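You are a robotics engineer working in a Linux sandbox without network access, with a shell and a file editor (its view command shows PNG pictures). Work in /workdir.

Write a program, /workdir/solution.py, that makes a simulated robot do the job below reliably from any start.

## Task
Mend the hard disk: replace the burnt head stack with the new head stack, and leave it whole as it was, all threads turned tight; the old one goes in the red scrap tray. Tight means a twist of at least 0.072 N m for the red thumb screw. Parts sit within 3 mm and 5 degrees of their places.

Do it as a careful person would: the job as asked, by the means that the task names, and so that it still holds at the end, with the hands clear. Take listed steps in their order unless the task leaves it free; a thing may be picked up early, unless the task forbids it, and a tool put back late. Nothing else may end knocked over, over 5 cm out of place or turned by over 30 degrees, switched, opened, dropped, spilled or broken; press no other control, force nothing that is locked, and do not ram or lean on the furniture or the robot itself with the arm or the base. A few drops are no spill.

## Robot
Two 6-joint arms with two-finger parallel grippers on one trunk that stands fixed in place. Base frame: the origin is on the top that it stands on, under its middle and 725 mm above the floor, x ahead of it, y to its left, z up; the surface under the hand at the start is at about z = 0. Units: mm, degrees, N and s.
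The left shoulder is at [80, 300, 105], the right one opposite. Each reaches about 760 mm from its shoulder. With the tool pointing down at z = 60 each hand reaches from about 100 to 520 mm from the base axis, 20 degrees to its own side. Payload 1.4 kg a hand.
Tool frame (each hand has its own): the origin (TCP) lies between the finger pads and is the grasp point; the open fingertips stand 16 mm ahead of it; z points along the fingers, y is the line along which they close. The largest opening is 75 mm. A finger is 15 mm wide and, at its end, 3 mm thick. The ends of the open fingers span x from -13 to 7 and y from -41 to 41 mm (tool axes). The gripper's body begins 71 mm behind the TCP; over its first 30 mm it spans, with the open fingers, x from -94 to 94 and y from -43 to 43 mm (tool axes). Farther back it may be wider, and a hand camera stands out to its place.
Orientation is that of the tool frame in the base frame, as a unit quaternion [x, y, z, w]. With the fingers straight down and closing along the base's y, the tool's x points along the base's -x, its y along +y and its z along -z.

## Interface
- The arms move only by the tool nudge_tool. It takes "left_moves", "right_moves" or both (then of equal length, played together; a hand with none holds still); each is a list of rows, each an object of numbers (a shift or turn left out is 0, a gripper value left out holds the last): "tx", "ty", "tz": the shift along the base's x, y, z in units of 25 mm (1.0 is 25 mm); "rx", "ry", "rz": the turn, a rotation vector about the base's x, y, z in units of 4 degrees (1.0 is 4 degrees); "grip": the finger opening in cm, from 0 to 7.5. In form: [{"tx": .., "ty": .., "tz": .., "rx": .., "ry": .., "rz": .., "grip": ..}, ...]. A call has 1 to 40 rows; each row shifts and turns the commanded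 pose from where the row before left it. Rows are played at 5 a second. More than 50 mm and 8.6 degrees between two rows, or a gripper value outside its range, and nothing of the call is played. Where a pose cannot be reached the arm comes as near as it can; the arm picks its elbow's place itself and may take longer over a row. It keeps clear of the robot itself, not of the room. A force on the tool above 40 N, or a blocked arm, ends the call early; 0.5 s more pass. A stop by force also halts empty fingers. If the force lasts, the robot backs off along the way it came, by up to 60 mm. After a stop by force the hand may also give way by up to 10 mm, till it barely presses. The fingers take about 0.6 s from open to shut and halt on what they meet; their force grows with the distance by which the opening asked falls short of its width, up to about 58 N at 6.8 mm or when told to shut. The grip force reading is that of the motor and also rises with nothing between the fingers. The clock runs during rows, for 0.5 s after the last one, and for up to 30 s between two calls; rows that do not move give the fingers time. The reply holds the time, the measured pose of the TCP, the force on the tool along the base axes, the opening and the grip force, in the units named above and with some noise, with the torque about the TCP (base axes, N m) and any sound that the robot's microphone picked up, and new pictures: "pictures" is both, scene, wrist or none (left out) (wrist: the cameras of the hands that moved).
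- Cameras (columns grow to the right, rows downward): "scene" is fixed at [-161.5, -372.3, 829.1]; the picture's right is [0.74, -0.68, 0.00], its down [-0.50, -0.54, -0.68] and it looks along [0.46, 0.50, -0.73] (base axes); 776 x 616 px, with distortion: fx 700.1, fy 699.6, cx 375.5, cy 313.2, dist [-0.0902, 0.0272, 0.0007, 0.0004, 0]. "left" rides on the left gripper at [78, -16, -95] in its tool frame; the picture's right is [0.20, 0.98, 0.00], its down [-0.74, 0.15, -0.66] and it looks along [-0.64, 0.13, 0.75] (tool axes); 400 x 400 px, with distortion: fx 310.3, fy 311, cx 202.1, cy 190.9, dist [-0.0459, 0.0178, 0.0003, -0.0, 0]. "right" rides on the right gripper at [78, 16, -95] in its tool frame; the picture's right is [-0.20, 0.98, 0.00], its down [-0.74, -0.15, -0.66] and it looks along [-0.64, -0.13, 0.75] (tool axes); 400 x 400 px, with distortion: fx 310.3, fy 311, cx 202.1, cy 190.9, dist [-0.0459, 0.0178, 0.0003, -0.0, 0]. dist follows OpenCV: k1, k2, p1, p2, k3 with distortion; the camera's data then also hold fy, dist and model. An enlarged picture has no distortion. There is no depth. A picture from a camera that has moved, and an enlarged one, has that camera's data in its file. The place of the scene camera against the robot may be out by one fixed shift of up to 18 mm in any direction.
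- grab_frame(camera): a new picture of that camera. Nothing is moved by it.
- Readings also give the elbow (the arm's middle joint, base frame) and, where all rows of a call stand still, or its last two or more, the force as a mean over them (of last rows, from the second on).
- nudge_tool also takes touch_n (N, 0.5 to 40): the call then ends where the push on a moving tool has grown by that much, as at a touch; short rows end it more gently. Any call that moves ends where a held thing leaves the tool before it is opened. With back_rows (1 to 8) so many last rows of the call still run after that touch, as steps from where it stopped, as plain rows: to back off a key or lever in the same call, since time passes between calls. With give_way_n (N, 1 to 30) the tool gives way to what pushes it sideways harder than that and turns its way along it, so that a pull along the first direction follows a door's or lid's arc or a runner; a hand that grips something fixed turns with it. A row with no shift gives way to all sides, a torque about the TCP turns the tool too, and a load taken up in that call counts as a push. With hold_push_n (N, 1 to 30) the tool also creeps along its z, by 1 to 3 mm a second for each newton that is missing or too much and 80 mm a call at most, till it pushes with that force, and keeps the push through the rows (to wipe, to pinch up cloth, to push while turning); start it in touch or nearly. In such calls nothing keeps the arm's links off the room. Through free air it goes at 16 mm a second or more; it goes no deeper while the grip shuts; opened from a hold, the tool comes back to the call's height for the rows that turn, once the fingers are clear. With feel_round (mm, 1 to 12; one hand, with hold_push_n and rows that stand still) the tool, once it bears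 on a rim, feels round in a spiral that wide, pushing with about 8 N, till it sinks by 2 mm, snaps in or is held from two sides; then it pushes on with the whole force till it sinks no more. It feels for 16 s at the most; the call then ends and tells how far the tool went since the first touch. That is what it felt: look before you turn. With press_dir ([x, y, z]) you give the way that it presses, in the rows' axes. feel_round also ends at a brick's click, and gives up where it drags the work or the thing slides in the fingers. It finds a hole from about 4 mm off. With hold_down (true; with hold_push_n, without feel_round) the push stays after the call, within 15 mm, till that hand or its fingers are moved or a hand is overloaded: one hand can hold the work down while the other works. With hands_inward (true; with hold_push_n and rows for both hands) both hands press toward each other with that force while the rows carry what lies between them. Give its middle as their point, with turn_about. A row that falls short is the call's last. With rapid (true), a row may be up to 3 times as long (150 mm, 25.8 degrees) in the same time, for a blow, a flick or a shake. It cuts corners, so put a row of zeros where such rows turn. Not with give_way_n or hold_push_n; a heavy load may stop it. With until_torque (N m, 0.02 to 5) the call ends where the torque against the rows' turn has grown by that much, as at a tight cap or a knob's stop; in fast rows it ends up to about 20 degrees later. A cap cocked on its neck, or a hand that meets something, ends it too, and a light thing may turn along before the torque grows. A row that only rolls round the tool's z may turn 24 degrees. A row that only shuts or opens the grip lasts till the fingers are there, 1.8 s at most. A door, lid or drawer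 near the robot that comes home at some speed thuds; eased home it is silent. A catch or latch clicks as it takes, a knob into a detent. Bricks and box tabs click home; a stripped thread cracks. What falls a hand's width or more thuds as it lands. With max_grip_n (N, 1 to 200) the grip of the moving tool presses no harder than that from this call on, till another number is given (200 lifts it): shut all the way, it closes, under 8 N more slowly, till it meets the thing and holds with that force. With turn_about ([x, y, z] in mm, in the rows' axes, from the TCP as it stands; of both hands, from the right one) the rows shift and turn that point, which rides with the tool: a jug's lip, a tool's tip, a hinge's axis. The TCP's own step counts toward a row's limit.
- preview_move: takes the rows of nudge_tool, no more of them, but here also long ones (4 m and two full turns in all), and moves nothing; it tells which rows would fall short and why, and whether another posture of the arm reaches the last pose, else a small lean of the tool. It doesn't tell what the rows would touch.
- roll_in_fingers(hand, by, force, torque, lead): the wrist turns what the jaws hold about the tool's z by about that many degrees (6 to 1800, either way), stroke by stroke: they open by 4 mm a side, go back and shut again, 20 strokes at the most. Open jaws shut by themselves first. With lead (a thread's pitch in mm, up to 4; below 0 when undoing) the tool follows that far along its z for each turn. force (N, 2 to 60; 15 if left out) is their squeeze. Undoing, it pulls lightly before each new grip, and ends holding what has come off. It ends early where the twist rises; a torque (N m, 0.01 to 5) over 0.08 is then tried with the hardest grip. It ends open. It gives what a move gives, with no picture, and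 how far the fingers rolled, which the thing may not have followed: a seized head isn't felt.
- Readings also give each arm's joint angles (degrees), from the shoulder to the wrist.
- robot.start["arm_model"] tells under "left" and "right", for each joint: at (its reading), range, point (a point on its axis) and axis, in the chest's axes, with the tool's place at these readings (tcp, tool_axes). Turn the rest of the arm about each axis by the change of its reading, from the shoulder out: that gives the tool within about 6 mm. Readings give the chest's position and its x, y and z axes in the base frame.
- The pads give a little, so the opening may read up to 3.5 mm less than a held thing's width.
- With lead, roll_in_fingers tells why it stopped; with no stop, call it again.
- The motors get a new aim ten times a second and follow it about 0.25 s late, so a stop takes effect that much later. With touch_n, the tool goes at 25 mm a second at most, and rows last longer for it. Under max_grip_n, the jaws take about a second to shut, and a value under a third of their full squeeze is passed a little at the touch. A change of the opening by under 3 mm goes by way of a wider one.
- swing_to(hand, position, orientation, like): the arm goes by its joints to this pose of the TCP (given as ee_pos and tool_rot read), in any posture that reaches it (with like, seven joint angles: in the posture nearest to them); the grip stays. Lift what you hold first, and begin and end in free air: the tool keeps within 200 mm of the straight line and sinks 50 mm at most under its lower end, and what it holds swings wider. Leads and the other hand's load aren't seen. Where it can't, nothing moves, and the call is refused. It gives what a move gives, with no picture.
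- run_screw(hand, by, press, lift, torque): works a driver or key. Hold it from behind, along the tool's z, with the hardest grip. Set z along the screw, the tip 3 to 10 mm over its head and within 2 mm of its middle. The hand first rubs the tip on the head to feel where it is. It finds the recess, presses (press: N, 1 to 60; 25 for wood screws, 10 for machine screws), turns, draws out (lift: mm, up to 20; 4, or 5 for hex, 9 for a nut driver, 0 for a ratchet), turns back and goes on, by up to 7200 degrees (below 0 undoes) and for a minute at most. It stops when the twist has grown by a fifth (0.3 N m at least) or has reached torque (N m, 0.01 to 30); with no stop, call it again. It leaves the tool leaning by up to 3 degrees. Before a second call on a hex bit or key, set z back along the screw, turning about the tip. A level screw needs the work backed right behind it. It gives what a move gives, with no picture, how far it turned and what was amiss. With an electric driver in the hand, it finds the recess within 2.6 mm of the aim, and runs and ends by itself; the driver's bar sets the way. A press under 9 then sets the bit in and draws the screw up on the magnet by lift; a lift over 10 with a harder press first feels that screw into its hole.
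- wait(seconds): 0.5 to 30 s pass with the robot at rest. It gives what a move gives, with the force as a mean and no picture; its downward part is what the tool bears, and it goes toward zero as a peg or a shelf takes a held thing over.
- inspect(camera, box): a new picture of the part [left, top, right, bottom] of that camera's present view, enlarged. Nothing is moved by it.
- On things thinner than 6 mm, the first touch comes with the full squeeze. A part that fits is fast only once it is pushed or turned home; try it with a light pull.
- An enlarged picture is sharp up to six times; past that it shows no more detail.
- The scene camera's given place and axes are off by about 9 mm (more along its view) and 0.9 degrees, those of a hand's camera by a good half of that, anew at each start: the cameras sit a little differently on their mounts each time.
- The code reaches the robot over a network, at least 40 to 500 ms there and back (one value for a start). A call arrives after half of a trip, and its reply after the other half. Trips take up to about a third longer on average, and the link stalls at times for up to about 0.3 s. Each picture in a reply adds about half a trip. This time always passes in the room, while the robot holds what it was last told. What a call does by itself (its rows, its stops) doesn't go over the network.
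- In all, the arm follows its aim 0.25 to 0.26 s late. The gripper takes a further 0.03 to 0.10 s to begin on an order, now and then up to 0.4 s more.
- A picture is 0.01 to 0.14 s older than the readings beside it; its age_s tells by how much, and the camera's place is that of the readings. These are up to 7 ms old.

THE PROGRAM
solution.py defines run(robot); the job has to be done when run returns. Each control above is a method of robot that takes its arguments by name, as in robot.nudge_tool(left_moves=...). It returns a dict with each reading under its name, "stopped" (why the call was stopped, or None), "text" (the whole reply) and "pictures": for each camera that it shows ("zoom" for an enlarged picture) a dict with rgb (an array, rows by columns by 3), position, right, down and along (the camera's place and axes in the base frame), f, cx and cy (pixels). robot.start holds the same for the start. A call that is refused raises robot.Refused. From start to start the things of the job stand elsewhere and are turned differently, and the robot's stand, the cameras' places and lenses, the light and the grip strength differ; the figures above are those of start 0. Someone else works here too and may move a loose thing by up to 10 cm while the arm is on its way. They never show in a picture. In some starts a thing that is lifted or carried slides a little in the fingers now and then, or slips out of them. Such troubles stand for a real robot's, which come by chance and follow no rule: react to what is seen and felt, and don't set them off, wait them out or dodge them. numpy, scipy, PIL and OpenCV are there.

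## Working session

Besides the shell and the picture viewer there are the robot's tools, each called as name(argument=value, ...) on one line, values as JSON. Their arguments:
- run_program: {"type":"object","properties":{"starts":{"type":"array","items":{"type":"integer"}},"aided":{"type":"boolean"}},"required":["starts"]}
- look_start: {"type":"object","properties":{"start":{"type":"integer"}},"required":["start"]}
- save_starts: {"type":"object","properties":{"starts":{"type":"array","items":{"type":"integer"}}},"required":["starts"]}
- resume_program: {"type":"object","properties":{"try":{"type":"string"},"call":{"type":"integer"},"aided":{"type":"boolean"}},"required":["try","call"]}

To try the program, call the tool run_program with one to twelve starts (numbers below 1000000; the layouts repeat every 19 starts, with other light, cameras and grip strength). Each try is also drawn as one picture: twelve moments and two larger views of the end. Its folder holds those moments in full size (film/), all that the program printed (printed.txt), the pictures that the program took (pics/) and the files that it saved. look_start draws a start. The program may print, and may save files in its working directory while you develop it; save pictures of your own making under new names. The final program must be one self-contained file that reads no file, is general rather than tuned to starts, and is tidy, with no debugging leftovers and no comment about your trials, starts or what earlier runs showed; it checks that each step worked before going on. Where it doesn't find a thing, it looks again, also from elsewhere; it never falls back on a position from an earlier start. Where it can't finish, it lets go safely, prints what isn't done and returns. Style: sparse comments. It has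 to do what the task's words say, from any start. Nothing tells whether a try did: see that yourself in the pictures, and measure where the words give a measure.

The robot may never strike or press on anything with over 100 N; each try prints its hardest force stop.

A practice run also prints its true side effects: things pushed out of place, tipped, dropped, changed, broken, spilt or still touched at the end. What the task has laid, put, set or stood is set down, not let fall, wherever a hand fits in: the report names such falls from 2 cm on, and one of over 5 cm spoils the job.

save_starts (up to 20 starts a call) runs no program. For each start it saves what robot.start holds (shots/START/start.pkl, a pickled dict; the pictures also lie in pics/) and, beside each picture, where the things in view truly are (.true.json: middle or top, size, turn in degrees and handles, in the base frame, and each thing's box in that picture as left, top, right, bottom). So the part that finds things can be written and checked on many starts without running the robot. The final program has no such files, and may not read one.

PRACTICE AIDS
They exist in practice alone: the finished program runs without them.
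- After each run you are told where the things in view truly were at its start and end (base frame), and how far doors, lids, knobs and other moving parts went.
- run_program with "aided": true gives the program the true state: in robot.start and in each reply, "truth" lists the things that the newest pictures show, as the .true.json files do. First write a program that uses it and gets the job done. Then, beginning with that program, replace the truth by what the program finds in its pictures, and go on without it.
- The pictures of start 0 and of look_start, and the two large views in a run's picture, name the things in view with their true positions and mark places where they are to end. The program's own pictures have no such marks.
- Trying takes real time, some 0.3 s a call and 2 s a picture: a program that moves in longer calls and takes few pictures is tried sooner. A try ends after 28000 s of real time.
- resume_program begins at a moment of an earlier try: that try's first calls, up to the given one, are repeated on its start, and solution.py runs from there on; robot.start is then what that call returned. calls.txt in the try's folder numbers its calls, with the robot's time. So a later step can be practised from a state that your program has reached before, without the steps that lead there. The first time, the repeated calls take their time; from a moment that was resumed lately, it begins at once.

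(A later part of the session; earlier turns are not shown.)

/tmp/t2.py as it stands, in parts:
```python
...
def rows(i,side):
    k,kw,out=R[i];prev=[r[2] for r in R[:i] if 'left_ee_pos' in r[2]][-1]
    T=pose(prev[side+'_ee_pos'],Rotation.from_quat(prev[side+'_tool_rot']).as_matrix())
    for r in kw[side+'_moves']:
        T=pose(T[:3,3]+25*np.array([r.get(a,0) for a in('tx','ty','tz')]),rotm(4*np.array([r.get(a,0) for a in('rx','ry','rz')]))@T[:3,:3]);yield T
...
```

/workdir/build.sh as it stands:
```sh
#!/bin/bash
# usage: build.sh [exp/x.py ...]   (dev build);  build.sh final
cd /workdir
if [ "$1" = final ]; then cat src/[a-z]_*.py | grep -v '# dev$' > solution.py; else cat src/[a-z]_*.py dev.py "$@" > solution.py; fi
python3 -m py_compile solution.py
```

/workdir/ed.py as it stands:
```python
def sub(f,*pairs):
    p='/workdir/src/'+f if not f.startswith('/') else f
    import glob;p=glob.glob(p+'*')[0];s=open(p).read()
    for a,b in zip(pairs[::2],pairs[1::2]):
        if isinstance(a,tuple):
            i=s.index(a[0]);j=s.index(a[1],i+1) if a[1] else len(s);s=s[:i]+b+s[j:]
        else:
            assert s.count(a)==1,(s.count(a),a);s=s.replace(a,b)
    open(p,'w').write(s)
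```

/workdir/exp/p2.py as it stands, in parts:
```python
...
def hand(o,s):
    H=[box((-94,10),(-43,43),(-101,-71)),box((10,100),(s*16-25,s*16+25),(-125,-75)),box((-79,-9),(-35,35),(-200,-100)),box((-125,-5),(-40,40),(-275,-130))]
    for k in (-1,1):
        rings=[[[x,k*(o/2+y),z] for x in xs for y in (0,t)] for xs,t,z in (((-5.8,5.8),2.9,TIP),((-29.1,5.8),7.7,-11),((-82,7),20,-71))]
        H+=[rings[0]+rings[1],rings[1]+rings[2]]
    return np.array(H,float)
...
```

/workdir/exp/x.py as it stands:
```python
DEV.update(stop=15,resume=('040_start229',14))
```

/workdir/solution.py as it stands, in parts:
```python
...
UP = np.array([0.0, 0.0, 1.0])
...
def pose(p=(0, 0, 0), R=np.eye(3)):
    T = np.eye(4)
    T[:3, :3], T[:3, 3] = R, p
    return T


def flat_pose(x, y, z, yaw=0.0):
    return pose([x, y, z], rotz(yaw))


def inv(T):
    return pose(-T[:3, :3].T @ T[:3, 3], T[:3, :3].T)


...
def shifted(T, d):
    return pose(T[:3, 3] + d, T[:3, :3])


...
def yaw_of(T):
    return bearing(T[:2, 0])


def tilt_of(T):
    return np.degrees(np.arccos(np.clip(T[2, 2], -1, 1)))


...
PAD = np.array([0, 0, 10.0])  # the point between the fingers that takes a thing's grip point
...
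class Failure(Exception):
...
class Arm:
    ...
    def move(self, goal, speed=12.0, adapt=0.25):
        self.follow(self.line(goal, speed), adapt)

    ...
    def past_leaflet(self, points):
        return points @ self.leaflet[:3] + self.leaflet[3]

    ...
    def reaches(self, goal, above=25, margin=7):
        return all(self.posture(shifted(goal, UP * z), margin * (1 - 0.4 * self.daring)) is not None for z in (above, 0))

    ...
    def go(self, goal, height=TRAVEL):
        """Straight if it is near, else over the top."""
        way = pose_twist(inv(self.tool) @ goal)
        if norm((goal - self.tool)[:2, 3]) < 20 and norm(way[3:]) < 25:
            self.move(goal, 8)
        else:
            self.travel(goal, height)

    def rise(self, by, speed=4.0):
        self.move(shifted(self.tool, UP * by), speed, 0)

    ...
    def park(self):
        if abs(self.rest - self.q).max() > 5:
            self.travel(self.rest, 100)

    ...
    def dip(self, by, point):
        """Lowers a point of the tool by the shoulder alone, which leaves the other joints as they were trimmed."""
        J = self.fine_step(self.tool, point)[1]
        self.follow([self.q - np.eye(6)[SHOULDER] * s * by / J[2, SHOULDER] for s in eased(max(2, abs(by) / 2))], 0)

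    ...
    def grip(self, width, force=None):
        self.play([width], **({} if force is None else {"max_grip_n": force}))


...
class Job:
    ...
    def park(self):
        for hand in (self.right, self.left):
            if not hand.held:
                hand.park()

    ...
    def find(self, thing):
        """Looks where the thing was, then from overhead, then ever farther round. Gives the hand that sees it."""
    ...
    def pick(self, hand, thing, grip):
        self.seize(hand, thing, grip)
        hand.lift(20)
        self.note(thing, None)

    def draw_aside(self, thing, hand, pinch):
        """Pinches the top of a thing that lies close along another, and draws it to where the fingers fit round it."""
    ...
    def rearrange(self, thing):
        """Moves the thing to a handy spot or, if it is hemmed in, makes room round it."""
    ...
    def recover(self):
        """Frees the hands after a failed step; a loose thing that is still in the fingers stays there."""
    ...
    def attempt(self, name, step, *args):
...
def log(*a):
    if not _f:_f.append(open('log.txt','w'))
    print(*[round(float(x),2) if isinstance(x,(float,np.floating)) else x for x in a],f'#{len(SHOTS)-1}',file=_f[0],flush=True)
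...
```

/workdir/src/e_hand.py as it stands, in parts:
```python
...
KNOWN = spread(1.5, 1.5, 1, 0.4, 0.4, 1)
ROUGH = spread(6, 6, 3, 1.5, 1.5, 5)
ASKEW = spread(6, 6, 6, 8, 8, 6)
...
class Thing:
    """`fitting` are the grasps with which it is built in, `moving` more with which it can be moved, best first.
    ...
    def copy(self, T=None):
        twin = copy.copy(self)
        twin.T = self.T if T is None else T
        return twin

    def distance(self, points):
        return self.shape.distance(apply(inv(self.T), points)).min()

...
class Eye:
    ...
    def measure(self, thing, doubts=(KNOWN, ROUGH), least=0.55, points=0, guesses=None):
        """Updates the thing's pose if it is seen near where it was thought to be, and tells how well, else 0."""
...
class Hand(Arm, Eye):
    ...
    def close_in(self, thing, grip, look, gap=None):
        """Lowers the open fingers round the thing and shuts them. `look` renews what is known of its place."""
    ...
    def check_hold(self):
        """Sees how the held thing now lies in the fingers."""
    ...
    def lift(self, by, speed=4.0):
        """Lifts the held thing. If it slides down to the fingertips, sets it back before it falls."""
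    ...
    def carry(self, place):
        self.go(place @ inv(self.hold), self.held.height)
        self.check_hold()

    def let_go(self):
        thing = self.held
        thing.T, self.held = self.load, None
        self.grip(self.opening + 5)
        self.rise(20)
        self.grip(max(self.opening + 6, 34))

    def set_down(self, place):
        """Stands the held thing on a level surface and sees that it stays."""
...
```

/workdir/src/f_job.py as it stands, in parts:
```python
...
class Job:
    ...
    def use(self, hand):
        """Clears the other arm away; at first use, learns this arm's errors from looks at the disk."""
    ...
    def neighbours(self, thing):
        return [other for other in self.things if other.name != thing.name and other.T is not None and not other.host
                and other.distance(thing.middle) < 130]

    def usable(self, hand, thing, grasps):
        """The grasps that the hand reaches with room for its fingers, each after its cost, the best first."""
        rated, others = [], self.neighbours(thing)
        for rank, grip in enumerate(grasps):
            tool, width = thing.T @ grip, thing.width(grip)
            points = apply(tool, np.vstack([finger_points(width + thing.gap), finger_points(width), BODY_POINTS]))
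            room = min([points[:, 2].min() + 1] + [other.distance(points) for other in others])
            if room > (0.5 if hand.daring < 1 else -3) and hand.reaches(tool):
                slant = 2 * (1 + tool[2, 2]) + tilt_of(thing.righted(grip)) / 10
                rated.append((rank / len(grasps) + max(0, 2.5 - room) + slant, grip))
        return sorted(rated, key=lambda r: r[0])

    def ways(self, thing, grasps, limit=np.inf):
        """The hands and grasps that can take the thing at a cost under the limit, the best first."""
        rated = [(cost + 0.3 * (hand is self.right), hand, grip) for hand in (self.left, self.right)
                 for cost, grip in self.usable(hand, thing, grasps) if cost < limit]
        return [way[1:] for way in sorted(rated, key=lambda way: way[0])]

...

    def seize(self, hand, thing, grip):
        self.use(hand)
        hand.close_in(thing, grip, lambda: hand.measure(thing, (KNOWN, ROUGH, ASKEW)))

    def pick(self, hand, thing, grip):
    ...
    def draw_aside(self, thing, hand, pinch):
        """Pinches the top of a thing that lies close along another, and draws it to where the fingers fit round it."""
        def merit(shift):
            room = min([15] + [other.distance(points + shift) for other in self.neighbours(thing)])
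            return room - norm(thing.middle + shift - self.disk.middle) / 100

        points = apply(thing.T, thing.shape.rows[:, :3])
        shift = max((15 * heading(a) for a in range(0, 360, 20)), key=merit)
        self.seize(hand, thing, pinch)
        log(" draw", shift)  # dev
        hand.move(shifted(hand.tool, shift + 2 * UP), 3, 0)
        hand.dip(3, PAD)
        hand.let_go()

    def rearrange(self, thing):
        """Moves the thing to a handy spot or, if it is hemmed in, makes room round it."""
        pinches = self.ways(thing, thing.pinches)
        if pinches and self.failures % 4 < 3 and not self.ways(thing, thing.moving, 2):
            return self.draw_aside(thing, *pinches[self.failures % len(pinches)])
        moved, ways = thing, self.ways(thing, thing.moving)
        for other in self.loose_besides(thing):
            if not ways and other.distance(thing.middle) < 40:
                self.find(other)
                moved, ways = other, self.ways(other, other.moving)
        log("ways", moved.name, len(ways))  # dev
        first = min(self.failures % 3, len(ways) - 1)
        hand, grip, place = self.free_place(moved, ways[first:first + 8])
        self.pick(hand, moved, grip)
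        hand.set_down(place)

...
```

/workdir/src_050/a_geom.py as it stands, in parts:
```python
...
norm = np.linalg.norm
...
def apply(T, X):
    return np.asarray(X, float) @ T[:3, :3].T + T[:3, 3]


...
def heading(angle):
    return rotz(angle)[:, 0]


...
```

```bash
cd /workdir && python3 - <<'EOF'
from ed import sub
sub('f_', '''    def seize(self, hand, thing, grip):
        self.use(hand)
        hand.close_in(thing, grip, lambda: hand.measure(thing, (KNOWN, ROUGH, ASKEW)))
''', '''    def seize(self, hand, thing, grip, least=0.55):
        self.use(hand)
        hand.close_in(thing, grip, lambda: hand.measure(thing, (KNOWN, ROUGH, ASKEW), least))
''',
'''        def merit(shift):
            room = min([15] + [other.distance(points + shift) for other in self.neighbours(thing)])
            return room - norm(thing.middle + shift - self.disk.middle) / 100

        points = apply(thing.T, thing.shape.rows[:, :3])
        shift = max((15 * heading(a) for a in range(0, 360, 20)), key=merit)
        self.seize(hand, thing, pinch)
''', '''        shift = max((15 * heading(a) for a in range(0, 360, 20)),
                    key=lambda by: self.clearance(thing, by) - norm(thing.middle + by - self.disk.middle) / 100)
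        self.seize(hand, thing, pinch, 0.45)
''',
'''        if pinches and self.failures % 4 < 3 and not self.ways(thing, thing.moving, 2):
''', '''        if pinches and self.failures % 4 < 3 and self.clearance(thing) < 8 and not self.ways(thing, thing.moving, 2):
''',
'''    def usable(self, hand, thing, grasps):
''', '''    def clearance(self, thing, shift=(0, 0, 0)):
        points = apply(thing.T, thing.shape.rows[:, :3]) + shift
        return min([15] + [other.distance(points) for other in self.neighbours(thing)])

    def usable(self, hand, thing, grasps):
''')
EOF
./build.sh exp/x_tight.py; sed -n 330,640p src/f_job.py
```

```text
        if abs(hand.roll_from(head) - roll) > 8:
            hand.follow(hand.ring(head, (hand.roll_from(head), roll)))
        thing.T = shifted(seat, UP * thing.undone)
        require(self.sight(), "the disk is not seen")
        if not hand.measure(thing, [spread(0.4, 0.4, 2, 0.5, 0.5, 0.01)]):
            hand.rise(20)
            if not self.stands_at(thing, self.mouth(thing)) or norm((thing.middle - self.mouth(thing))[:2]) > 1.5:
                self.note(thing, None)
            raise Failure(f"the {thing.name} is not seen in its thread")
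        log(" rise", thing.name, thing.T[:3, 3] - seat[:3, 3], thing.undone)  # dev
        hand.settle(goal, PAD, 0.8, 5, 1.2)
        return thing.T[2, 3] - seat[2, 3]

    def spin(self, thing, head, rolls, strokes, forces, **options):
        """Turns the screw stroke by stroke, till it has stopped two in a row."""
        hand, bias, stops = self.left, np.zeros(3), 0
        lead = np.sign(rolls[1] - rolls[0]) * (np.ptp(rolls) - IDLE) / 360 * PITCH
        for k in range(strokes):
            thing.undone = np.clip(thing.undone + lead, 0, THREAD)
            free = hand.stroke(shifted(head, UP * thing.undone), rolls, bias, max_grip_n=forces[k > 0], **options)
            require(not hand.heard("crack"), f"the thread of the {thing.name} cracked")
            miss = apply(hand.tool, PAD) - apply(head, PAD) - UP * thing.undone
            log("  stroke", miss, free)  # dev
            bias, stops = (bias - 0.6 * miss).clip(-4, 4), 0 if free else stops + 1
            if stops == 2:
                break

    def unscrew(self, thing):
        """The stroke that frees the screw does not let go of it, since a loose screw is easily flung out."""
        hand, (head, rolls) = self.left, self.head_grasp(thing)
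        gain = np.ptp(rolls) - IDLE
        for _ in range(8):
            thing.undone = min(thing.undone, self.straddle(thing, head, rolls[0]) + 0.7)
            turn = (THREAD - thing.undone) / PITCH * 360 - gain / 2
            if turn > gain / 4:
                strokes = int(turn / gain) + 1
                self.spin(thing, head, (rolls[0], rolls[0] + turn / strokes + IDLE), strokes, (45, 25))
                continue
            hand.close_on(thing, thing.width(grasp(HEAD)))
            hand.follow(hand.ring(shifted(head, UP * (THREAD - 0.5)), rolls), 0)
            if self.draw_out(thing, self.cover):
                return
        raise Failure(f"the {thing.name} does not come loose")

    def upright(self, points, rolls):
        """A pose of the held screw at one of the points, in which the hand reaches it and has room."""
        hand = self.left
        for point, roll in itertools.product(points, rolls):
            place = hand.facing(point, roll, inv(hand.hold))
            if self.usable(hand, hand.held.copy(shifted(place, 2 * UP)), [inv(hand.hold)]):
                return place
        raise Failure(f"the place for the {hand.held.name} is out of reach")

    def enter(self, mouths, rolls):
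        """Lowers the held screw through the cover onto the mouth of a thread."""
        place = self.upright(mouths, rolls)
        self.left.insert(lambda: place, 4.7, self.sight, 0.8)
        return place

    def stands_at(self, thing, point):
        hand, view = self.left, self.left.view_of(point)
        thing.T = hand.facing(point)
        if view is not None:
            hand.go(view)
        return hand.measure(thing, (KNOWN, ASKEW), 0.6) and norm(thing.T[:3, 3] - point) < 5

    def pick_fallen(self, thing):
        """A screw on its head is first laid on its side. From there a slanting grasp lets the hand stand it up."""
        hand, lying, upended = self.left, self.lying, self.upended
        self.note(thing, None)
        thing.T = None
        self.find(lying)
        if lying.T[2, 0] > 0.8:
            upended.T = pose((lying.T @ LYING @ inv(UPENDED))[:3, 3])
            self.take(upended)
            hand.held, hand.hold = lying, inv(grasp(7.3, 0, 54, 3.4))
        self.take(lying)
        hand.held, hand.hold, lying.T = thing, hand.hold @ LYING, None

    def take_screw(self, thing):
        """Gets a loose screw upright into the fingers, from the holder or from wherever it has got to."""
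        def handy(grip):
            return hand.reaches(thing.T @ grip), hand.reaches(hand.facing(self.mouth(thing), 30, grip) @ grip, margin=11)

        hand, mouths = self.left, [self.mouth(other) for other in self.screws if other.host is not self.disk]
        if hand.held is not thing:
            self.put_aside()
        if self.failures:
            self.find(self.holder)
        for _ in range(4):
            self.use(hand)
            if hand.held and tilt_of(hand.hold) > 155:
                return
            if hand.held:
                self.enter(mouths, ROLLS)
                hand.let_go()
            elif any(self.stands_at(thing, point) for point in (self.hole(thing)[:3, 3], *mouths)):
                self.pick(hand, thing, max(thing.fitting, key=handy))
            else:
                self.pick_fallen(thing)
        raise Failure(f"the {thing.name} cannot be stood up")

    def remove_screw(self, thing):
        hand = self.left
        self.use(hand)
        if thing.host is self.disk:
            self.unscrew(thing)
        self.take_screw(thing)
        axes = self.upright([self.hole(thing)[:3, 3]], ROLLS)[:3, :3]
        hand.insert(lambda: pose(self.hole(thing)[:3, 3], axes), 8, lambda: hand.measure(self.holder), 0.8)
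        hand.let_go()
        require(hand.measure(thing) and norm((thing.T - self.hole(thing))[:3, 3]) < 4, f"the {thing.name} is not in the holder")
        self.note(thing, self.holder)

    def fit_screw(self, thing):
        hand, inward = self.left, self.disk.middle - self.mouth(thing)
        self.use(hand)
        head, rolls = self.head_grasp(thing)
        if thing.host is not self.disk:
            self.take_screw(thing)
            place = self.enter([self.mouth(thing)], sorted((0, 30, 60, 90), key=lambda roll: rolled(head, roll)[:3, 0] @ inward))
            turn = hand.ring(shifted(place, -2 * UP) @ inv(hand.hold), (0, rolls[0] + 10 - hand.roll_from(head)))
            hand.held, thing.undone = None, THREAD
            self.note(thing, self.disk)
            hand.follow(turn, 0)
            hand.grip(ROUND_HEAD)
        self.tighten(thing, head, rolls[::-1])

    def tighten(self, thing, head, rolls):
        """The grip is so light that the fingers slide on the head before the thread is harmed."""
        hand, lead = self.left, (np.ptp(rolls) - IDLE) / 360 * PITCH
        for force in (23, 23, 26, 30, 35):
            thing.undone = np.clip(self.straddle(thing, head, rolls[0]) + 0.3, thing.undone, THREAD)
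            self.spin(thing, head, rolls, int(thing.undone / lead + 4), (14, 14), until_torque=0.05)
            if self.straddle(thing, head, rolls[0]) < 1 and hand.twist(head, rolls[0], force) > TIGHT:
                return hand.rise(20)
        raise Failure(f"the {thing.name} does not get tight")

    # ---- cover, magnet and head stacks

    def remove(self, thing, take_off):
        hand = self.left
        if thing.host is self.disk:
            _, grip, place = self.free_place(thing, [(hand, grip) for grip in thing.fitting])
            take_off(grip)
            hand.set_down(place)
        else:
            self.lay_ready(thing)

    def lift_cover(self, grip):
        hand, thing = self.left, self.cover
        hand.close_in(thing, grip, self.sight)
        self.note(thing, None)
        hand.lift(22, 3)

    def pull_magnet(self, grip):
        """The magnet holds harder than the disk weighs, so the right hand keeps the disk down."""
        hand, helper, thing, axes = self.left, self.right, self.magnet, self.disk.T[:3, :3]
        press = self.disk.T @ pose([-48, -42.5, 15.9], rotz(-97) @ rotm([0, 47, 0]) @ rotz(90) @ DOWN) @ pose(-TIP * UP)
        aside = shifted(press, axes @ [-8, -60, 45])
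        self.use(helper)
        helper.grip(0, 10)
        helper.travel(aside)
        helper.sight(self.disk)
        hand.close_in(thing, grip, self.sight)
        for step in ([0, -6, 12], [0, 0, 4]):
            helper.move(shifted(press, axes @ step), 8)
            helper.sight(self.disk)
        helper.move(shifted(press, -UP), 3, 0)
        resting, start, slack = helper.aim, hand.tool, hand.aim
        try:
            helper.ease_to(resting + helper.strain(axes @ [0, 4, -18], TIP * UP), 8)
            pull = hand.strain(unit(2 * UP - start[:3, 2]), PAD)
            for force in range(5, 20):
                hand.ease_to(slack + force * pull, 1)
                log("  pull", force, (hand.tool - start)[:3, 3])  # dev
                if hand.heard("pop") or hand.tool[2, 3] > start[2, 3] + 4.5:
                    break
            else:
                hand.ease_to(slack)
                hand.let_go()
                raise Failure("the magnet does not come off")
            hand.move(shifted(start, UP * 14), 3, 0)
            self.note(thing, None)
        finally:
            helper.ease_to(resting)
            helper.move(shifted(press, axes @ [0, -15, 15]))
            helper.move(aside)
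        helper.park()
        hand.check_hold()

    def scrap_stack(self):
        hand, thing = self.left, self.burnt
        self.find(self.tray)
        self.use(hand)
        if thing.host is self.disk:
            hand.close_in(thing, pose([0, 0.3, 0]) @ thing.fitting[0], self.sight, 3.5)
            require(self.draw_out(thing, self.disk), "the burnt head stack sticks")
        if hand.held is not thing:
            self.find(thing)
            if self.tray.distance(thing.middle) < 0:
                return
            self.take(thing)
        places = (flat_pose(*self.tray.middle[:2], 4, yaw_of(self.tray.T) + turn + end) @ pose(thing.shape.middle * [-1, 0, 0])
                  for turn in (0, 15, -15, 30, -30, 45, -45) for end in (0, 180))
        place = next((place for place in places if hand.reaches(place @ inv(hand.hold), 45)), None)
        require(place is not None, "the tray is out of reach")
        hand.carry(shifted(place, UP * 26))
        before = self.tray.middle
        require(hand.measure(self.tray) and norm(self.tray.middle - before) < 10, "the tray is not where it was")
        hand.set_down(place)

    def fit(self, thing, put_in):
        hand, seat = self.left, self.seat_of(thing)
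        if thing.host is None:
            self.take(thing)
            put_in(seat)
            hand.let_go()
            self.note(thing, self.disk)
        require(self.sight(), "the disk is not seen")
        seen = hand.measure(thing)
        miss = pose_twist(inv(seat) @ thing.T)
        log("seated", thing.name, miss)  # dev
        if not seen or norm(miss[:3]) > 2.5 or norm(miss[3:]) > 4:
            self.note(thing, None)
            raise Failure(f"the {thing.name} does not sit in its place")
        thing.T = seat

    def thread_stack(self, seat):
        self.left.insert(lambda: seat, 11, self.sight, 0.9, 0.5)

    def snap_magnet(self, seat):
        hand = self.left
        hand.insert(lambda: seat, 5, self.sight, 0.7, 0.6)
        slack = hand.aim
        for force in (4, 8, 12):
            hand.ease_to(slack + hand.strain(-force * unit(2 * UP - hand.tool[:3, 2]), PAD), 3)
            log("  push", force, pose_twist(inv(seat) @ hand.load))  # dev
        hand.ease_to(slack)

    def lower_cover(self, seat):
        self.left.insert(lambda: seat, 15, lambda: True, 1.3, 0.3)

    # ---- the whole

    def recover(self):
        """Frees the hands after a failed step; a loose thing that is still in the fingers stays there."""
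        for hand in (self.right, self.left):
            if hand.held and (hand.held.host or hand.opening < EMPTY):
                hand.held = None
            if not hand.held and hand.tool[2, 3] < TRAVEL:
                hand.grip(min(hand.opening + 6, 75))
            if hand.tool[2, 3] < TRAVEL - 20:
                hand.rise(20)

    def attempt(self, name, step, *args):
        for self.failures in range(TRIES):
            self.left.daring = self.right.daring = min(self.failures / 3, 1)
            try:
                step(*args)
                return True
            except (Failure, ValueError, self.left.robot.Refused) as failure:
                print(f"Trouble in the step '{name}': {failure}.")
                log("FAIL", name, failure)  # dev
                with contextlib.suppress(Failure):
                    self.recover()
        return False

    def work(self):
        steps = [("find the disk", self.survey),
                 ("lay the new head stack ready", self.lay_ready, self.new),
                 ("find the screw holder", self.find, self.holder),
                 *((f"take out {thing.name}", self.remove_screw, thing) for thing in self.screws),
                 ("take off the cover", self.remove, self.cover, self.lift_cover),
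                 ("take off the magnet", self.remove, self.magnet, self.pull_magnet),
                 ("put the burnt head stack in the tray", self.scrap_stack),
                 ("fit the new head stack", self.fit, self.new, self.thread_stack),
                 ("fit the magnet", self.fit, self.magnet, self.snap_magnet),
                 ("fit the cover", self.fit, self.cover, self.lower_cover),
                 *((f"fit and tighten {thing.name}", self.fit_screw, thing) for thing in self.screws)]
        for k, step in enumerate(steps):
            if not checkpoint(self, k, step[0]): continue  # dev
            if not self.attempt(*step):
                print("Not done: " + "; ".join(step[0] for step in steps[k:]) + ".")
                self.attempt("set down what is held", self.put_aside)
                break
        else:
            print("The disk is mended.")
        self.attempt("take the hands away", self.park)


def run(robot):
    Job(robot).work()
```

```bash
cd /workdir && python3 - <<'EOF'
from ed import sub
sub('f_', '''        """Moves the thing to a handy spot or, if it is hemmed in, makes room round it."""
        pinches = self.ways(thing, thing.pinches)
        if pinches and self.failures % 4 < 3 and self.clearance(thing) < 8 and not self.ways(thing, thing.moving, 2):
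            return self.draw_aside(thing, *pinches[self.failures % len(pinches)])
''', '''        """Moves the thing to a handy spot, or else the loose part that hems it in."""
''',
'''                    return fitting[0][1]
            self.rearrange(thing)
''', '''                    return fitting[0][1]
                pinches = self.ways(thing, thing.pinches)
                if pinches and self.failures % 4 < 3 and self.clearance(thing) < 8 and not self.ways(thing, thing.moving, 2):
                    self.draw_aside(thing, *pinches[self.failures % len(pinches)])
                    continue
            self.rearrange(thing)
''')
EOF
./build.sh exp/x_tight.py; python3 -m py_compile solution.py && echo ok
```

```text
ok
```

run_program(starts=[323,330,316])

```text
start 323: the program ran to its end; ended at 654 s after 419 calls; force stops 0; side effects: hd scrap was pushed out of place; picture: runs/053_start323/film.png
truly, at the start (base frame, mm): new head stack middle [102.0, 44.0, 7.0], turned 82.0 degrees; hard disk cover middle [260.0, 0.0, 32.0], turned -90.0 degrees; red thumb screw middle [194.0, 44.0, 34.0], turned -90.0 degrees; red thumb screw middle [326.0, 43.0, 34.0], turned -90.0 degrees; red thumb screw middle [194.0, -43.0, 34.0], turned -90.0 degrees; red thumb screw middle [326.0, -44.0, 34.0], turned -90.0 degrees; red scrap tray top [395.0, 160.0, 4.0], turned -90.0 degrees; slim laptop drive middle [415.0, -350.0, 23.0], turned -90.0 degrees; drive rest middle [415.0, -350.0, 9.0], turned -90.0 degrees; red scrap tray middle [395.0, 160.0, 12.0], turned -90.0 degrees; yellow shock pad middle [410.0, -445.0, 3.0], turned -96.0 degrees; orange sealing frame middle [252.0, -355.0, 7.0], turned -88.0 degrees; screw holder middle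 [290.0, 165.0, 6.0], turned -90.0 degrees; head stack stand middle [208.0, 165.0, 12.0], turned -90.0 degrees; bridge board middle [390.0, -520.0, 8.0], turned -85.0 degrees; rugged case shell middle [260.0, -520.0, 23.0], turned -90.0 degrees
truly, at the end (base frame, mm): new head stack middle [304.0, 278.0, 7.0], turned -90.0 degrees; hard disk cover middle [260.0, 0.0, 32.0], turned -90.0 degrees; red thumb screw middle [194.0, 43.0, 34.0], turned -90.0 degrees; red thumb screw middle [326.0, 44.0, 34.0], turned -90.0 degrees; red thumb screw middle [194.0, -44.0, 34.0], turned -90.0 degrees; red thumb screw middle [326.0, -43.0, 34.0], turned -90.0 degrees; red scrap tray top [257.0, 304.0, 4.0], turned 61.0 degrees; rugged case shell middle [260.0, -520.0, 23.0], turned -90.0 degrees; bridge board middle [390.0, -520.0, 8.0], turned -85.0 degrees; yellow shock pad middle [410.0, -445.0, 3.0], turned -96.0 degrees; rugged case lid middle [252.0, -685.0, 6.0], turned -92.0 degrees; orange sealing frame middle [252.0, -355.0, 7.0], turned -88.0 degrees; folded teal t-shirt middle [224.0, 578.0, 29.0], turned -89.0 degrees; slim laptop drive middle [415.0, -350.0, 23.0], turned -90.0 degrees; drive rest middle [415.0, -350.0, 9.0], turned -90.0 degrees; portable drive leaflet middle [584.0, -520.0, 133.0], turned -90.0 degrees
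Trouble in the step 'lay': stopped in row 1 (left hand): the held thing left the tool; the commanded pose is now the measured one.
Trouble in the step 'lay': the fingers did not close on the new head stack.
Trouble in the step 'lay': the fingers did not close on the new head stack.

start 330: the program ran to its end; ended at 536 s after 359 calls; force stops 0; side effects: none; picture: runs/053_start330/film.png
truly, at the start (base frame, mm): new head stack middle [278.0, 132.0, 13.0], turned -90.0 degrees; hard disk cover middle [260.0, 0.0, 32.0], turned -90.0 degrees; red thumb screw middle [194.0, 44.0, 34.0], turned -90.0 degrees; red thumb screw middle [326.0, 43.0, 34.0], turned -90.0 degrees; red thumb screw middle [194.0, -43.0, 34.0], turned -90.0 degrees; red thumb screw middle [326.0, -44.0, 34.0], turned -90.0 degrees; red scrap tray top [395.0, 160.0, 4.0], turned -90.0 degrees; slim laptop drive middle [415.0, -350.0, 23.0], turned -90.0 degrees; red scrap tray middle [395.0, 160.0, 12.0], turned -90.0 degrees; yellow shock pad middle [410.0, -445.0, 3.0], turned -96.0 degrees; orange sealing frame middle [252.0, -355.0, 7.0], turned -88.0 degrees; screw holder middle [299.0, 156.0, 6.0], turned -87.0 degrees; head stack stand middle [208.0, 165.0, 12.0], turned -90.0 degrees; bridge board middle [390.0, -520.0, 8.0], turned -85.0 degrees; rugged case shell middle [260.0, -520.0, 23.0], turned -90.0 degrees; portable drive leaflet middle [584.0, -520.0, 133.0], turned -90.0 degrees
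truly, at the end (base frame, mm): new head stack middle [262.0, 126.0, 7.0], turned -65.0 degrees; hard disk cover middle [260.0, 0.0, 32.0], turned -90.0 degrees; red thumb screw middle [194.0, 43.0, 34.0], turned -90.0 degrees; red thumb screw middle [326.0, 44.0, 34.0], turned -90.0 degrees; red thumb screw middle [194.0, -44.0, 34.0], turned -90.0 degrees; red thumb screw middle [326.0, -43.0, 34.0], turned -90.0 degrees; red scrap tray top [395.0, 159.0, 4.0], turned -90.0 degrees; rugged case shell middle [260.0, -520.0, 23.0], turned -90.0 degrees; folded teal t-shirt middle [224.0, 578.0, 29.0], turned -89.0 degrees; folded teal t-shirt middle [231.0, 581.0, 9.0], turned -91.0 degrees; bridge board middle [390.0, -520.0, 8.0], turned -85.0 degrees; yellow shock pad middle [410.0, -445.0, 3.0], turned -96.0 degrees; rugged case lid middle [252.0, -685.0, 6.0], turned -92.0 degrees; orange sealing frame middle [252.0, -355.0, 7.0], turned -88.0 degrees; slim laptop drive middle [415.0, -350.0, 23.0], turned -90.0 degrees; portable drive leaflet middle [584.0, -520.0, 133.0], turned -90.0 degrees

start 316: the program ran to its end; ended at 689 s after 389 calls; force stops 0; side effects: none; picture: runs/053_start316/film.png
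truly, at the start (base frame, mm): new head stack middle [345.0, -75.0, 7.0], turned 109.0 degrees; hard disk cover middle [260.0, 50.0, 32.0], turned -90.0 degrees; red thumb screw middle [194.0, 94.0, 34.0], turned -90.0 degrees; red thumb screw middle [326.0, 93.0, 34.0], turned -90.0 degrees; red thumb screw middle [194.0, 7.0, 34.0], turned -90.0 degrees; red thumb screw middle [326.0, 6.0, 34.0], turned -90.0 degrees; red scrap tray top [395.0, 210.0, 4.0], turned -90.0 degrees; slim laptop drive middle [415.0, -300.0, 23.0], turned -90.0 degrees; red scrap tray middle [395.0, 210.0, 12.0], turned -90.0 degrees; yellow shock pad middle [410.0, -395.0, 3.0], turned -96.0 degrees; screw holder middle [290.0, 215.0, 6.0], turned -90.0 degrees; orange sealing frame middle [252.0, -305.0, 7.0], turned -88.0 degrees; bridge board middle [390.0, -470.0, 8.0], turned -85.0 degrees; head stack stand middle [208.0, 215.0, 12.0], turned -90.0 degrees; portable drive leaflet middle [584.0, -470.0, 133.0], turned -90.0 degrees; hard disk body middle [260.0, 50.0, 17.0], turned -90.0 degrees
truly, at the end (base frame, mm): new head stack middle [207.0, -69.0, 7.0], turned -90.0 degrees; hard disk cover middle [260.0, 50.0, 32.0], turned -90.0 degrees; red thumb screw middle [194.0, 94.0, 34.0], turned -90.0 degrees; red thumb screw middle [326.0, 93.0, 34.0], turned -90.0 degrees; red thumb screw middle [194.0, 7.0, 34.0], turned -90.0 degrees; red thumb screw middle [326.0, 6.0, 34.0], turned -90.0 degrees; red scrap tray top [399.0, 229.0, 4.0], turned -97.0 degrees; rugged case shell middle [260.0, -470.0, 23.0], turned -90.0 degrees; folded teal t-shirt middle [224.0, 628.0, 29.0], turned -89.0 degrees; bridge board middle [390.0, -470.0, 8.0], turned -85.0 degrees; rugged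 case lid middle [252.0, -635.0, 6.0], turned -92.0 degrees; folded teal t-shirt middle [231.0, 631.0, 9.0], turned -91.0 degrees; orange sealing frame middle [252.0, -305.0, 7.0], turned -88.0 degrees; portable drive leaflet middle [584.0, -470.0, 133.0], turned -90.0 degrees; slim laptop drive middle [415.0, -300.0, 23.0], turned -90.0 degrees; red scrap tray middle [399.0, 229.0, 12.0], turned -97.0 degrees
Trouble in the step 'lay': the new head stack moved.
```

```bash
cd /workdir && for s in 323 316; do echo == $s; sed -n '/CAND tray/,$p' runs/053_start$s/log.txt | grep -v settle | cut -c1-160 | head -80; done
```

```text
== 323
CAND tray [331.78 168.89] 3 1 0 #72
  measure left new head stack 0.94 176 [0.71 0.09 0.98 0.18 0.3  0.01] #73
  measure left new head stack 0.95 182 [ 0.32 -0.54  0.4   0.01  0.04  0.08] #74
  measure left new head stack 0.95 178 [ 0.13  0.36  0.43 -0.04  0.    0.02] #75
 close new head stack 15.0 14.0 34.8 [-2.09  0.11 12.52] #75
  hold new head stack 0.93 109 [ 0.08  0.18 -0.01 -0.01  0.11 -0.01] 14.0 #76
  hold new head stack 0.92 109 [-0.02  0.03 -0.02 -0.04  0.04 -0.04] 14.0 #77
  down [-1.25 -0.2   0.3 ] #77
  measure left new head stack 0.97 199 [-0.11  0.46  0.54  0.26  0.23  0.11] #78
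  measure left new head stack 0.99 201 [-0.17  0.19 -0.69 -0.14 -0.04  0.09] #79
  measure left new head stack 1.0 182 [ 0.2  -1.02  0.19 -0.01  0.07 -0.11] #80
  measure left new head stack 0.99 136 [ 0.45  0.03  0.82  0.    0.66 -1.1 ] #81
 close new head stack 15.0 13.7 35.2 [ 0.28 -3.74 16.88] #81
  measure left new head stack 0.92 190 [-0.03  2.29 -2.53  0.74 -0.64  1.97] #82
GAP tray 2.64 0.63 #82
  measure left new head stack 0.93 192 [-0.03  0.05 -0.06  0.01 -0.03  0.04] #83
  measure left screw holder 1.0 122 [ 0.48 -0.35 -1.2   0.09 -0.19  0.05] #84
  measure left tray 0.96 109 [-0.74 -4.31  3.96 -0.57 -0.08 -1.01] #85
  measure left new head stack 0.98 203 [-0.13 -1.5  -0.06 -0.25  0.26 -0.39] #86
  measure left new head stack 0.97 180 [ 0.5  -0.19  0.25 -0.02  0.06  0.03] #87
  measure left new head stack 0.99 147 [-0.06  0.01 -0.11 -0.04 -0.12 -0.16] #88
   *** stopped stopped in row 1 (left hand): the held thing left the tool; the commanded pose is now the measured one #88
FAIL lay stopped in row 1 (left hand): the held thing left the tool; the commanded pose is now the measured one #88
  measure left new head stack 0.94 193 [ 0.85  1.91 -0.64  0.04  0.2   0.26] #89
  measure left screw holder 1.0 129 [-0.11  0.14  0.15  0.06 -0.02  0.03] #90
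  measure left tray 0.93 102 [2.3  0.01 0.69 0.04 0.08 0.06] #91
  measure left new head stack 0.97 200 [ 0.11 -1.81  0.03 -0.27  0.32 -0.41] #92
  measure left new head stack 0.95 198 [ 0.49 -0.19 -0.38 -0.2  -0.08  0.01] #93
  measure left new head stack 0.97 152 [-0.13  0.72  0.14  0.1  -0.05 -0.12] #94
 close new head stack 15.0 0.0 42.7 [ 1.1  -2.52 20.3 ] #94
FAIL lay the fingers did not close on the new head stack #94
  measure left new head stack 0.98 203 [0.54 0.93 0.22 0.45 0.21 0.16] #95
  measure left screw holder 1.0 130 [-0.81  0.3   0.23 -0.07 -0.01 -0.39] #96
  measure left tray 0.95 107 [-2.83  0.22  0.9   0.16 -0.14 -0.26] #97
  measure left new head stack 1.0 205 [-2.35 -0.85  0.24 -0.19  0.24  0.15] #98
  measure left new head stack 0.98 199 [ 0.99 -0.49 -0.69 -0.19  0.03 -0.07] #99
  measure left new head stack 0.98 162 [-0.34  0.91 -0.15  0.05 -0.05 -0.06] #100
 close new head stack 15.0 0.0 31.9 [ 1.9  -1.6  21.09] #100
FAIL lay the fingers did not close on the new head stack #100
  measure left new head stack 0.97 202 [1.05 0.64 0.06 0.31 0.34 0.14] #101
  measure left screw holder 1.0 129 [ 0.41 -0.2  -0.21 -0.03  0.05  0.08] #102
  measure left tray 0.96 108 [ 0.53 -0.71 -0.42  0.13  0.1   0.13] #103
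ways new head stack 63 #103
place left [20.  0. 12. 14.  0.  0.] to [300. 270.] 68.83 0.0 #104
  measure left new head stack 0.95 178 [-0.14 -1.69  0.67 -0.13 -0.05  0.05] #105
  measure left new head stack 0.97 184 [-0.52 -0.67 -0.35 -0.17  0.02 -0.11] #106
  measure left new head stack 0.97 186 [ 0.06  0.3  -0.11 -0.11 -0.24  4.72] #107
 close new head stack 10.5 11.2 34.8 [19.66  0.45 11.33] #107
  hold new head stack 0.96 174 [-0.73  0.37  0.89 14.71  1.96  2.55] 11.2 #108
  hold new head stack 0.95 172 [-0.04 -0.49  0.01  0.05 -0.37  1.61] 11.2 #109
  down [ 4.85 -0.88  2.48] #109
  measure left new head stack 0.95 199 [-0.95  1.15 -2.64  0.1  -0.06 -0.34] #110
  measure left new head stack 0.97 204 [ 1.15 -1.12  0.23  0.2  -0.97  0.08] #111
RESULT tray True 3 #111
END clock 653.5 cpu 28.6 #111
== 316
CAND tray [410.56 129.88] 6 2 0 #85
  measure left new head stack 0.96 184 [ 0.06  1.01 -0.57  0.08  0.02  0.06] #86
  measure left new head stack 0.95 157 [ 0.23 -0.25 -0.01  0.01 -0.05 -0.09] #87
  measure left new head stack 0.93 187 [-0.6  -0.5   0.25 -0.12  0.03 -0.09] #88
 close new head stack 15.0 13.8 38.4 [ 0.44  0.18 13.47] #88
  hold new head stack 0.93 110 [-0.08  0.34 -0.11 -0.13 -0.05  0.02] 13.8 #89
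  hold new head stack 0.95 111 [ 0.01  0.01 -0.03  0.    0.22 -0.08] 13.8 #90
  down [ 0.71 -0.29 -1.75] #90
  measure left new head stack 0.96 199 [-0.43 -0.19 -0.03  0.16  0.13 -0.05] #91
  measure left new head stack 1.0 205 [ 0.83 -0.27  0.48 -0.16  0.17  0.19] #92
  measure left new head stack 0.97 175 [-0.2   0.3  -0.09 -0.01  0.02 -0.09] #93
  measure left new head stack 0.96 151 [-0.14 -0.6   0.94  0.11  0.97 -0.94] #94
 close new head stack 15.0 13.8 32.1 [ 1.61  0.2  17.05] #94
  measure left new head stack 0.95 202 [ 0.5   0.54 -2.13  1.89  0.17  0.43] #95
GAP tray 3.08 1.7 #95
  measure left new head stack 0.93 199 [ 0.12  0.13 -0.32 -0.4  -0.2  -0.07] #96
  measure left tray 0.95 56 [ 0.24 -0.05  0.11 -0.02 -0.42  0.78] #97
  measure left new head stack 0.68 134 [ 0.77 -1.74 -0.95  0.11  0.15  0.51] #98
  measure left new head stack 0.62 115 [ 0.21  0.6  -0.51 -0.01  0.04 -0.28] #99
  measure left new head stack 0.53 81 [ 0.26 -1.36  2.13  0.1   0.57 -1.33] #100
 close new head stack 15.0 12.7 35.4 [-0.62 -0.48 16.55] #100
 draw [  2.6  -14.77   0.  ] #100
  measure left new head stack 0.93 196 [ -0.48   3.76  -1.31   1.17   0.21 -20.9 ] #101
  measure left tray 1.0 51 [22.58 -3.75  1.79 -0.36 -1.16 -6.36] #102
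ways new head stack 32 #102
place left [  0.     0.    12.    18.82  -0.   179.01] to [210. -75.] 68.71 0.0 #103
  measure left new head stack 0.92 168 [ 0.09  0.07 -1.03  0.07 -0.23  0.15] #104
  measure left new head stack 0.95 181 [-0.16 -0.25 -0.39  0.02 -0.05  0.06] #105
  measure left new head stack 0.93 170 [-0.22  0.03  0.39 -0.01  0.06  0.05] #106
 close new head stack 15.0 13.8 39.9 [ 0.63 -0.13 11.44] #106
  hold new head stack 0.91 104 [ 0.02 -0.01  0.02 -0.09  0.3  -0.14] 13.8 #107
  hold new head stack 0.91 104 [-0.03 -0.03 -0.07 -0.04  0.03  0.  ] 13.8 #108
  down [-0.06  0.48 -0.14] #108
  measure left new head stack 0.94 187 [-0.74 -0.24  0.62 -0.01  0.06  0.1 ] #109
  measure left new head stack 0.96 196 [-0.23  0.   -1.12  0.41 -0.14 -0.12] #110
RESULT tray True 0 #110
END clock 689.0 cpu 32.39 #110
```

View /workdir/runs/053_start323/film.png

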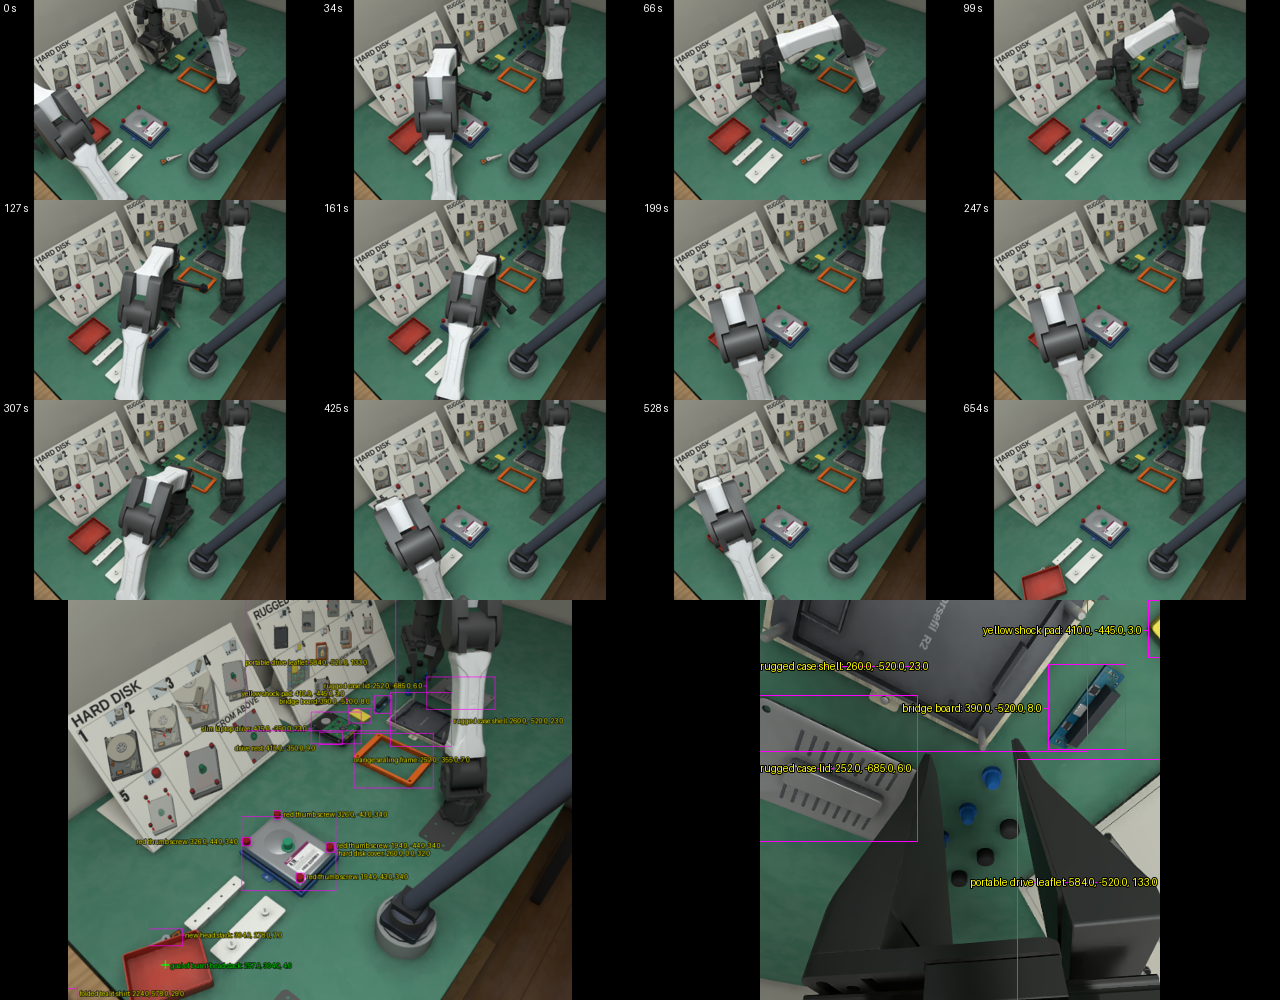

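```bash
cd /workdir && python3 - <<'EOF'
from ed import sub
sub('e_', ('    def lift(self, by, speed=4.0):', '    def carry(self, place):'), '''    def lift(self, by, speed=4.0, beside=()):
        """Lifts the held thing. Sets it back if it slides down to the fingertips, or if a thing beside it comes along."""
        thing, start, before = self.held, self.tool, self.hold
        watched = [other for other in map(Thing.copy, beside) if self.measure(other, least=0.7, points=25)]
        self.rise(by, speed)
        self.check_hold()
        slide = (apply(self.hold @ inv(before), PAD) - PAD)[2]
        if slide > 7 or not all(self.measure(other, [KNOWN], 0.5) for other in watched):
            self.move(shifted(start, UP * slide), 3, 0)
            self.let_go()
            raise Failure(f"the {thing.name} " + ("slid in the fingers" if slide > 7 else "does not come up alone"))

''')
sub('f_', '''        hand.lift(20)
''', '''        hand.lift(20, beside=[other for other in self.neighbours(thing) if self.failures and other.distance(thing.middle) < 20])
''')
EOF
grep -n -A16 "def lift(self" src/e_hand.py
cat > exp/x_both.py <<'EOF'

def main(job):
    job.attempt('survey',job.survey);job.attempt('lay',job.lay_ready,job.new);job.attempt('h',job.find,job.holder);job.attempt('t',job.find,job.tray)
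    h,th=job.left,job.new;rng=np.random.default_rng(int(abs(h.robot.start['left_ee_pos'][0])*10))
    for ob,hx,hy in ((job.tray,65,50),(job.holder,64,13)):
        cands=[]
        for a,d,L in ((0,hy,hx),(180,hy,hx),(90,hx,hy),(270,hx,hy)):
            if L<40:continue
            for end in (0,180):
                F=ob.T@flat_pose(0,0,0,a);T=F@flat_pose(0,d+7.5+11,0,end)@pose([-12,0,0]);cands.append((flat_pose(*T[:2,3],0,yaw_of(T)),-F[:3,1]*[1,1,0]))
        job.attempt('lay',job.lay_ready,job.new);job.failures=0;h.daring=0
        now=[g for c,g in job.usable(h,th,th.moving[:29]) if c<1]
        for k in rng.permutation(len(cands)):
            T,inward=cands[k]
            if h.past_leaflet(T[:3,3])>-50:continue
            gs=job.usable(h,th.copy(T),now);ps=job.usable(h,th.copy(shifted(T,10*inward)),th.pinches)
            log('CAND',ob.name,T[:2,3],len(gs),len(ps))
            if gs and ps and gs[0][0]<1.3:break
        else: continue
        try:
            job.pick(h,th,gs[0][1]);h.set_down(T);job.seize(h,th,ps[0][1])
            h.move(shifted(h.tool,inward*(10.8+inward@(T-th.T)[:3,3])+UP),3,0);h.dip(2,PAD);h.let_go()
        except Failure as e: log('SETUP FAIL',e);job.recover()
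        job.find(th);log('GAP',ob.name,ob.distance(apply(th.T,[[0,0,6]]))-7.5,tilt_of(th.T))
        if ob is job.tray:
            h.measure(ob)
            job.failures=3
            g=next(g for g in th.moving if h.reaches(th.T@g))
            try:
                h.grip(42);h.go(shifted(th.T@g,UP*30+4*inward));h.move(shifted(th.T@g,4*inward+UP),3);h.grip(0,40);h.measure(th,(KNOWN,ROUGH))
                h.held,h.hold=th,inv(h.tool)@th.T;log('BOTH',h.opening)
                h.lift(20, beside=[other for other in job.neighbours(th) if other.distance(th.middle) < 20])
                log('NOT CAUGHT');h.move(shifted(h.tool,-20*UP),3);h.let_go()
            except Failure as e: log('CAUGHT',e);job.recover()
        ok=job.attempt('lay',job.lay_ready,job.new);log('RESULT',ob.name,ok,job.failures)
    job.park()
EOF
./build.sh exp/x_both.py; python3 -m py_compile solution.py && echo ok
```

```text
284:    def lift(self, by, speed=4.0, beside=()):
285-        """Lifts the held thing. Sets it back if it slides down to the fingertips, or if a thing beside it comes along."""
286-        thing, start, before = self.held, self.tool, self.hold
287-        watched = [other for other in map(Thing.copy, beside) if self.measure(other, least=0.7, points=25)]
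288-        self.rise(by, speed)
289-        self.check_hold()
290-        slide = (apply(self.hold @ inv(before), PAD) - PAD)[2]
291-        if slide > 7 or not all(self.measure(other, [KNOWN], 0.5) for other in watched):
292-            self.move(shifted(start, UP * slide), 3, 0)
293-            self.let_go()
294-            raise Failure(f"the {thing.name} " + ("slid in the fingers" if slide > 7 else "does not come up alone"))
295-
296-    def carry(self, place):
297-        self.go(place @ inv(self.hold), self.held.height)
298-        self.check_hold()
299-
300-    def let_go(self):
ok
```

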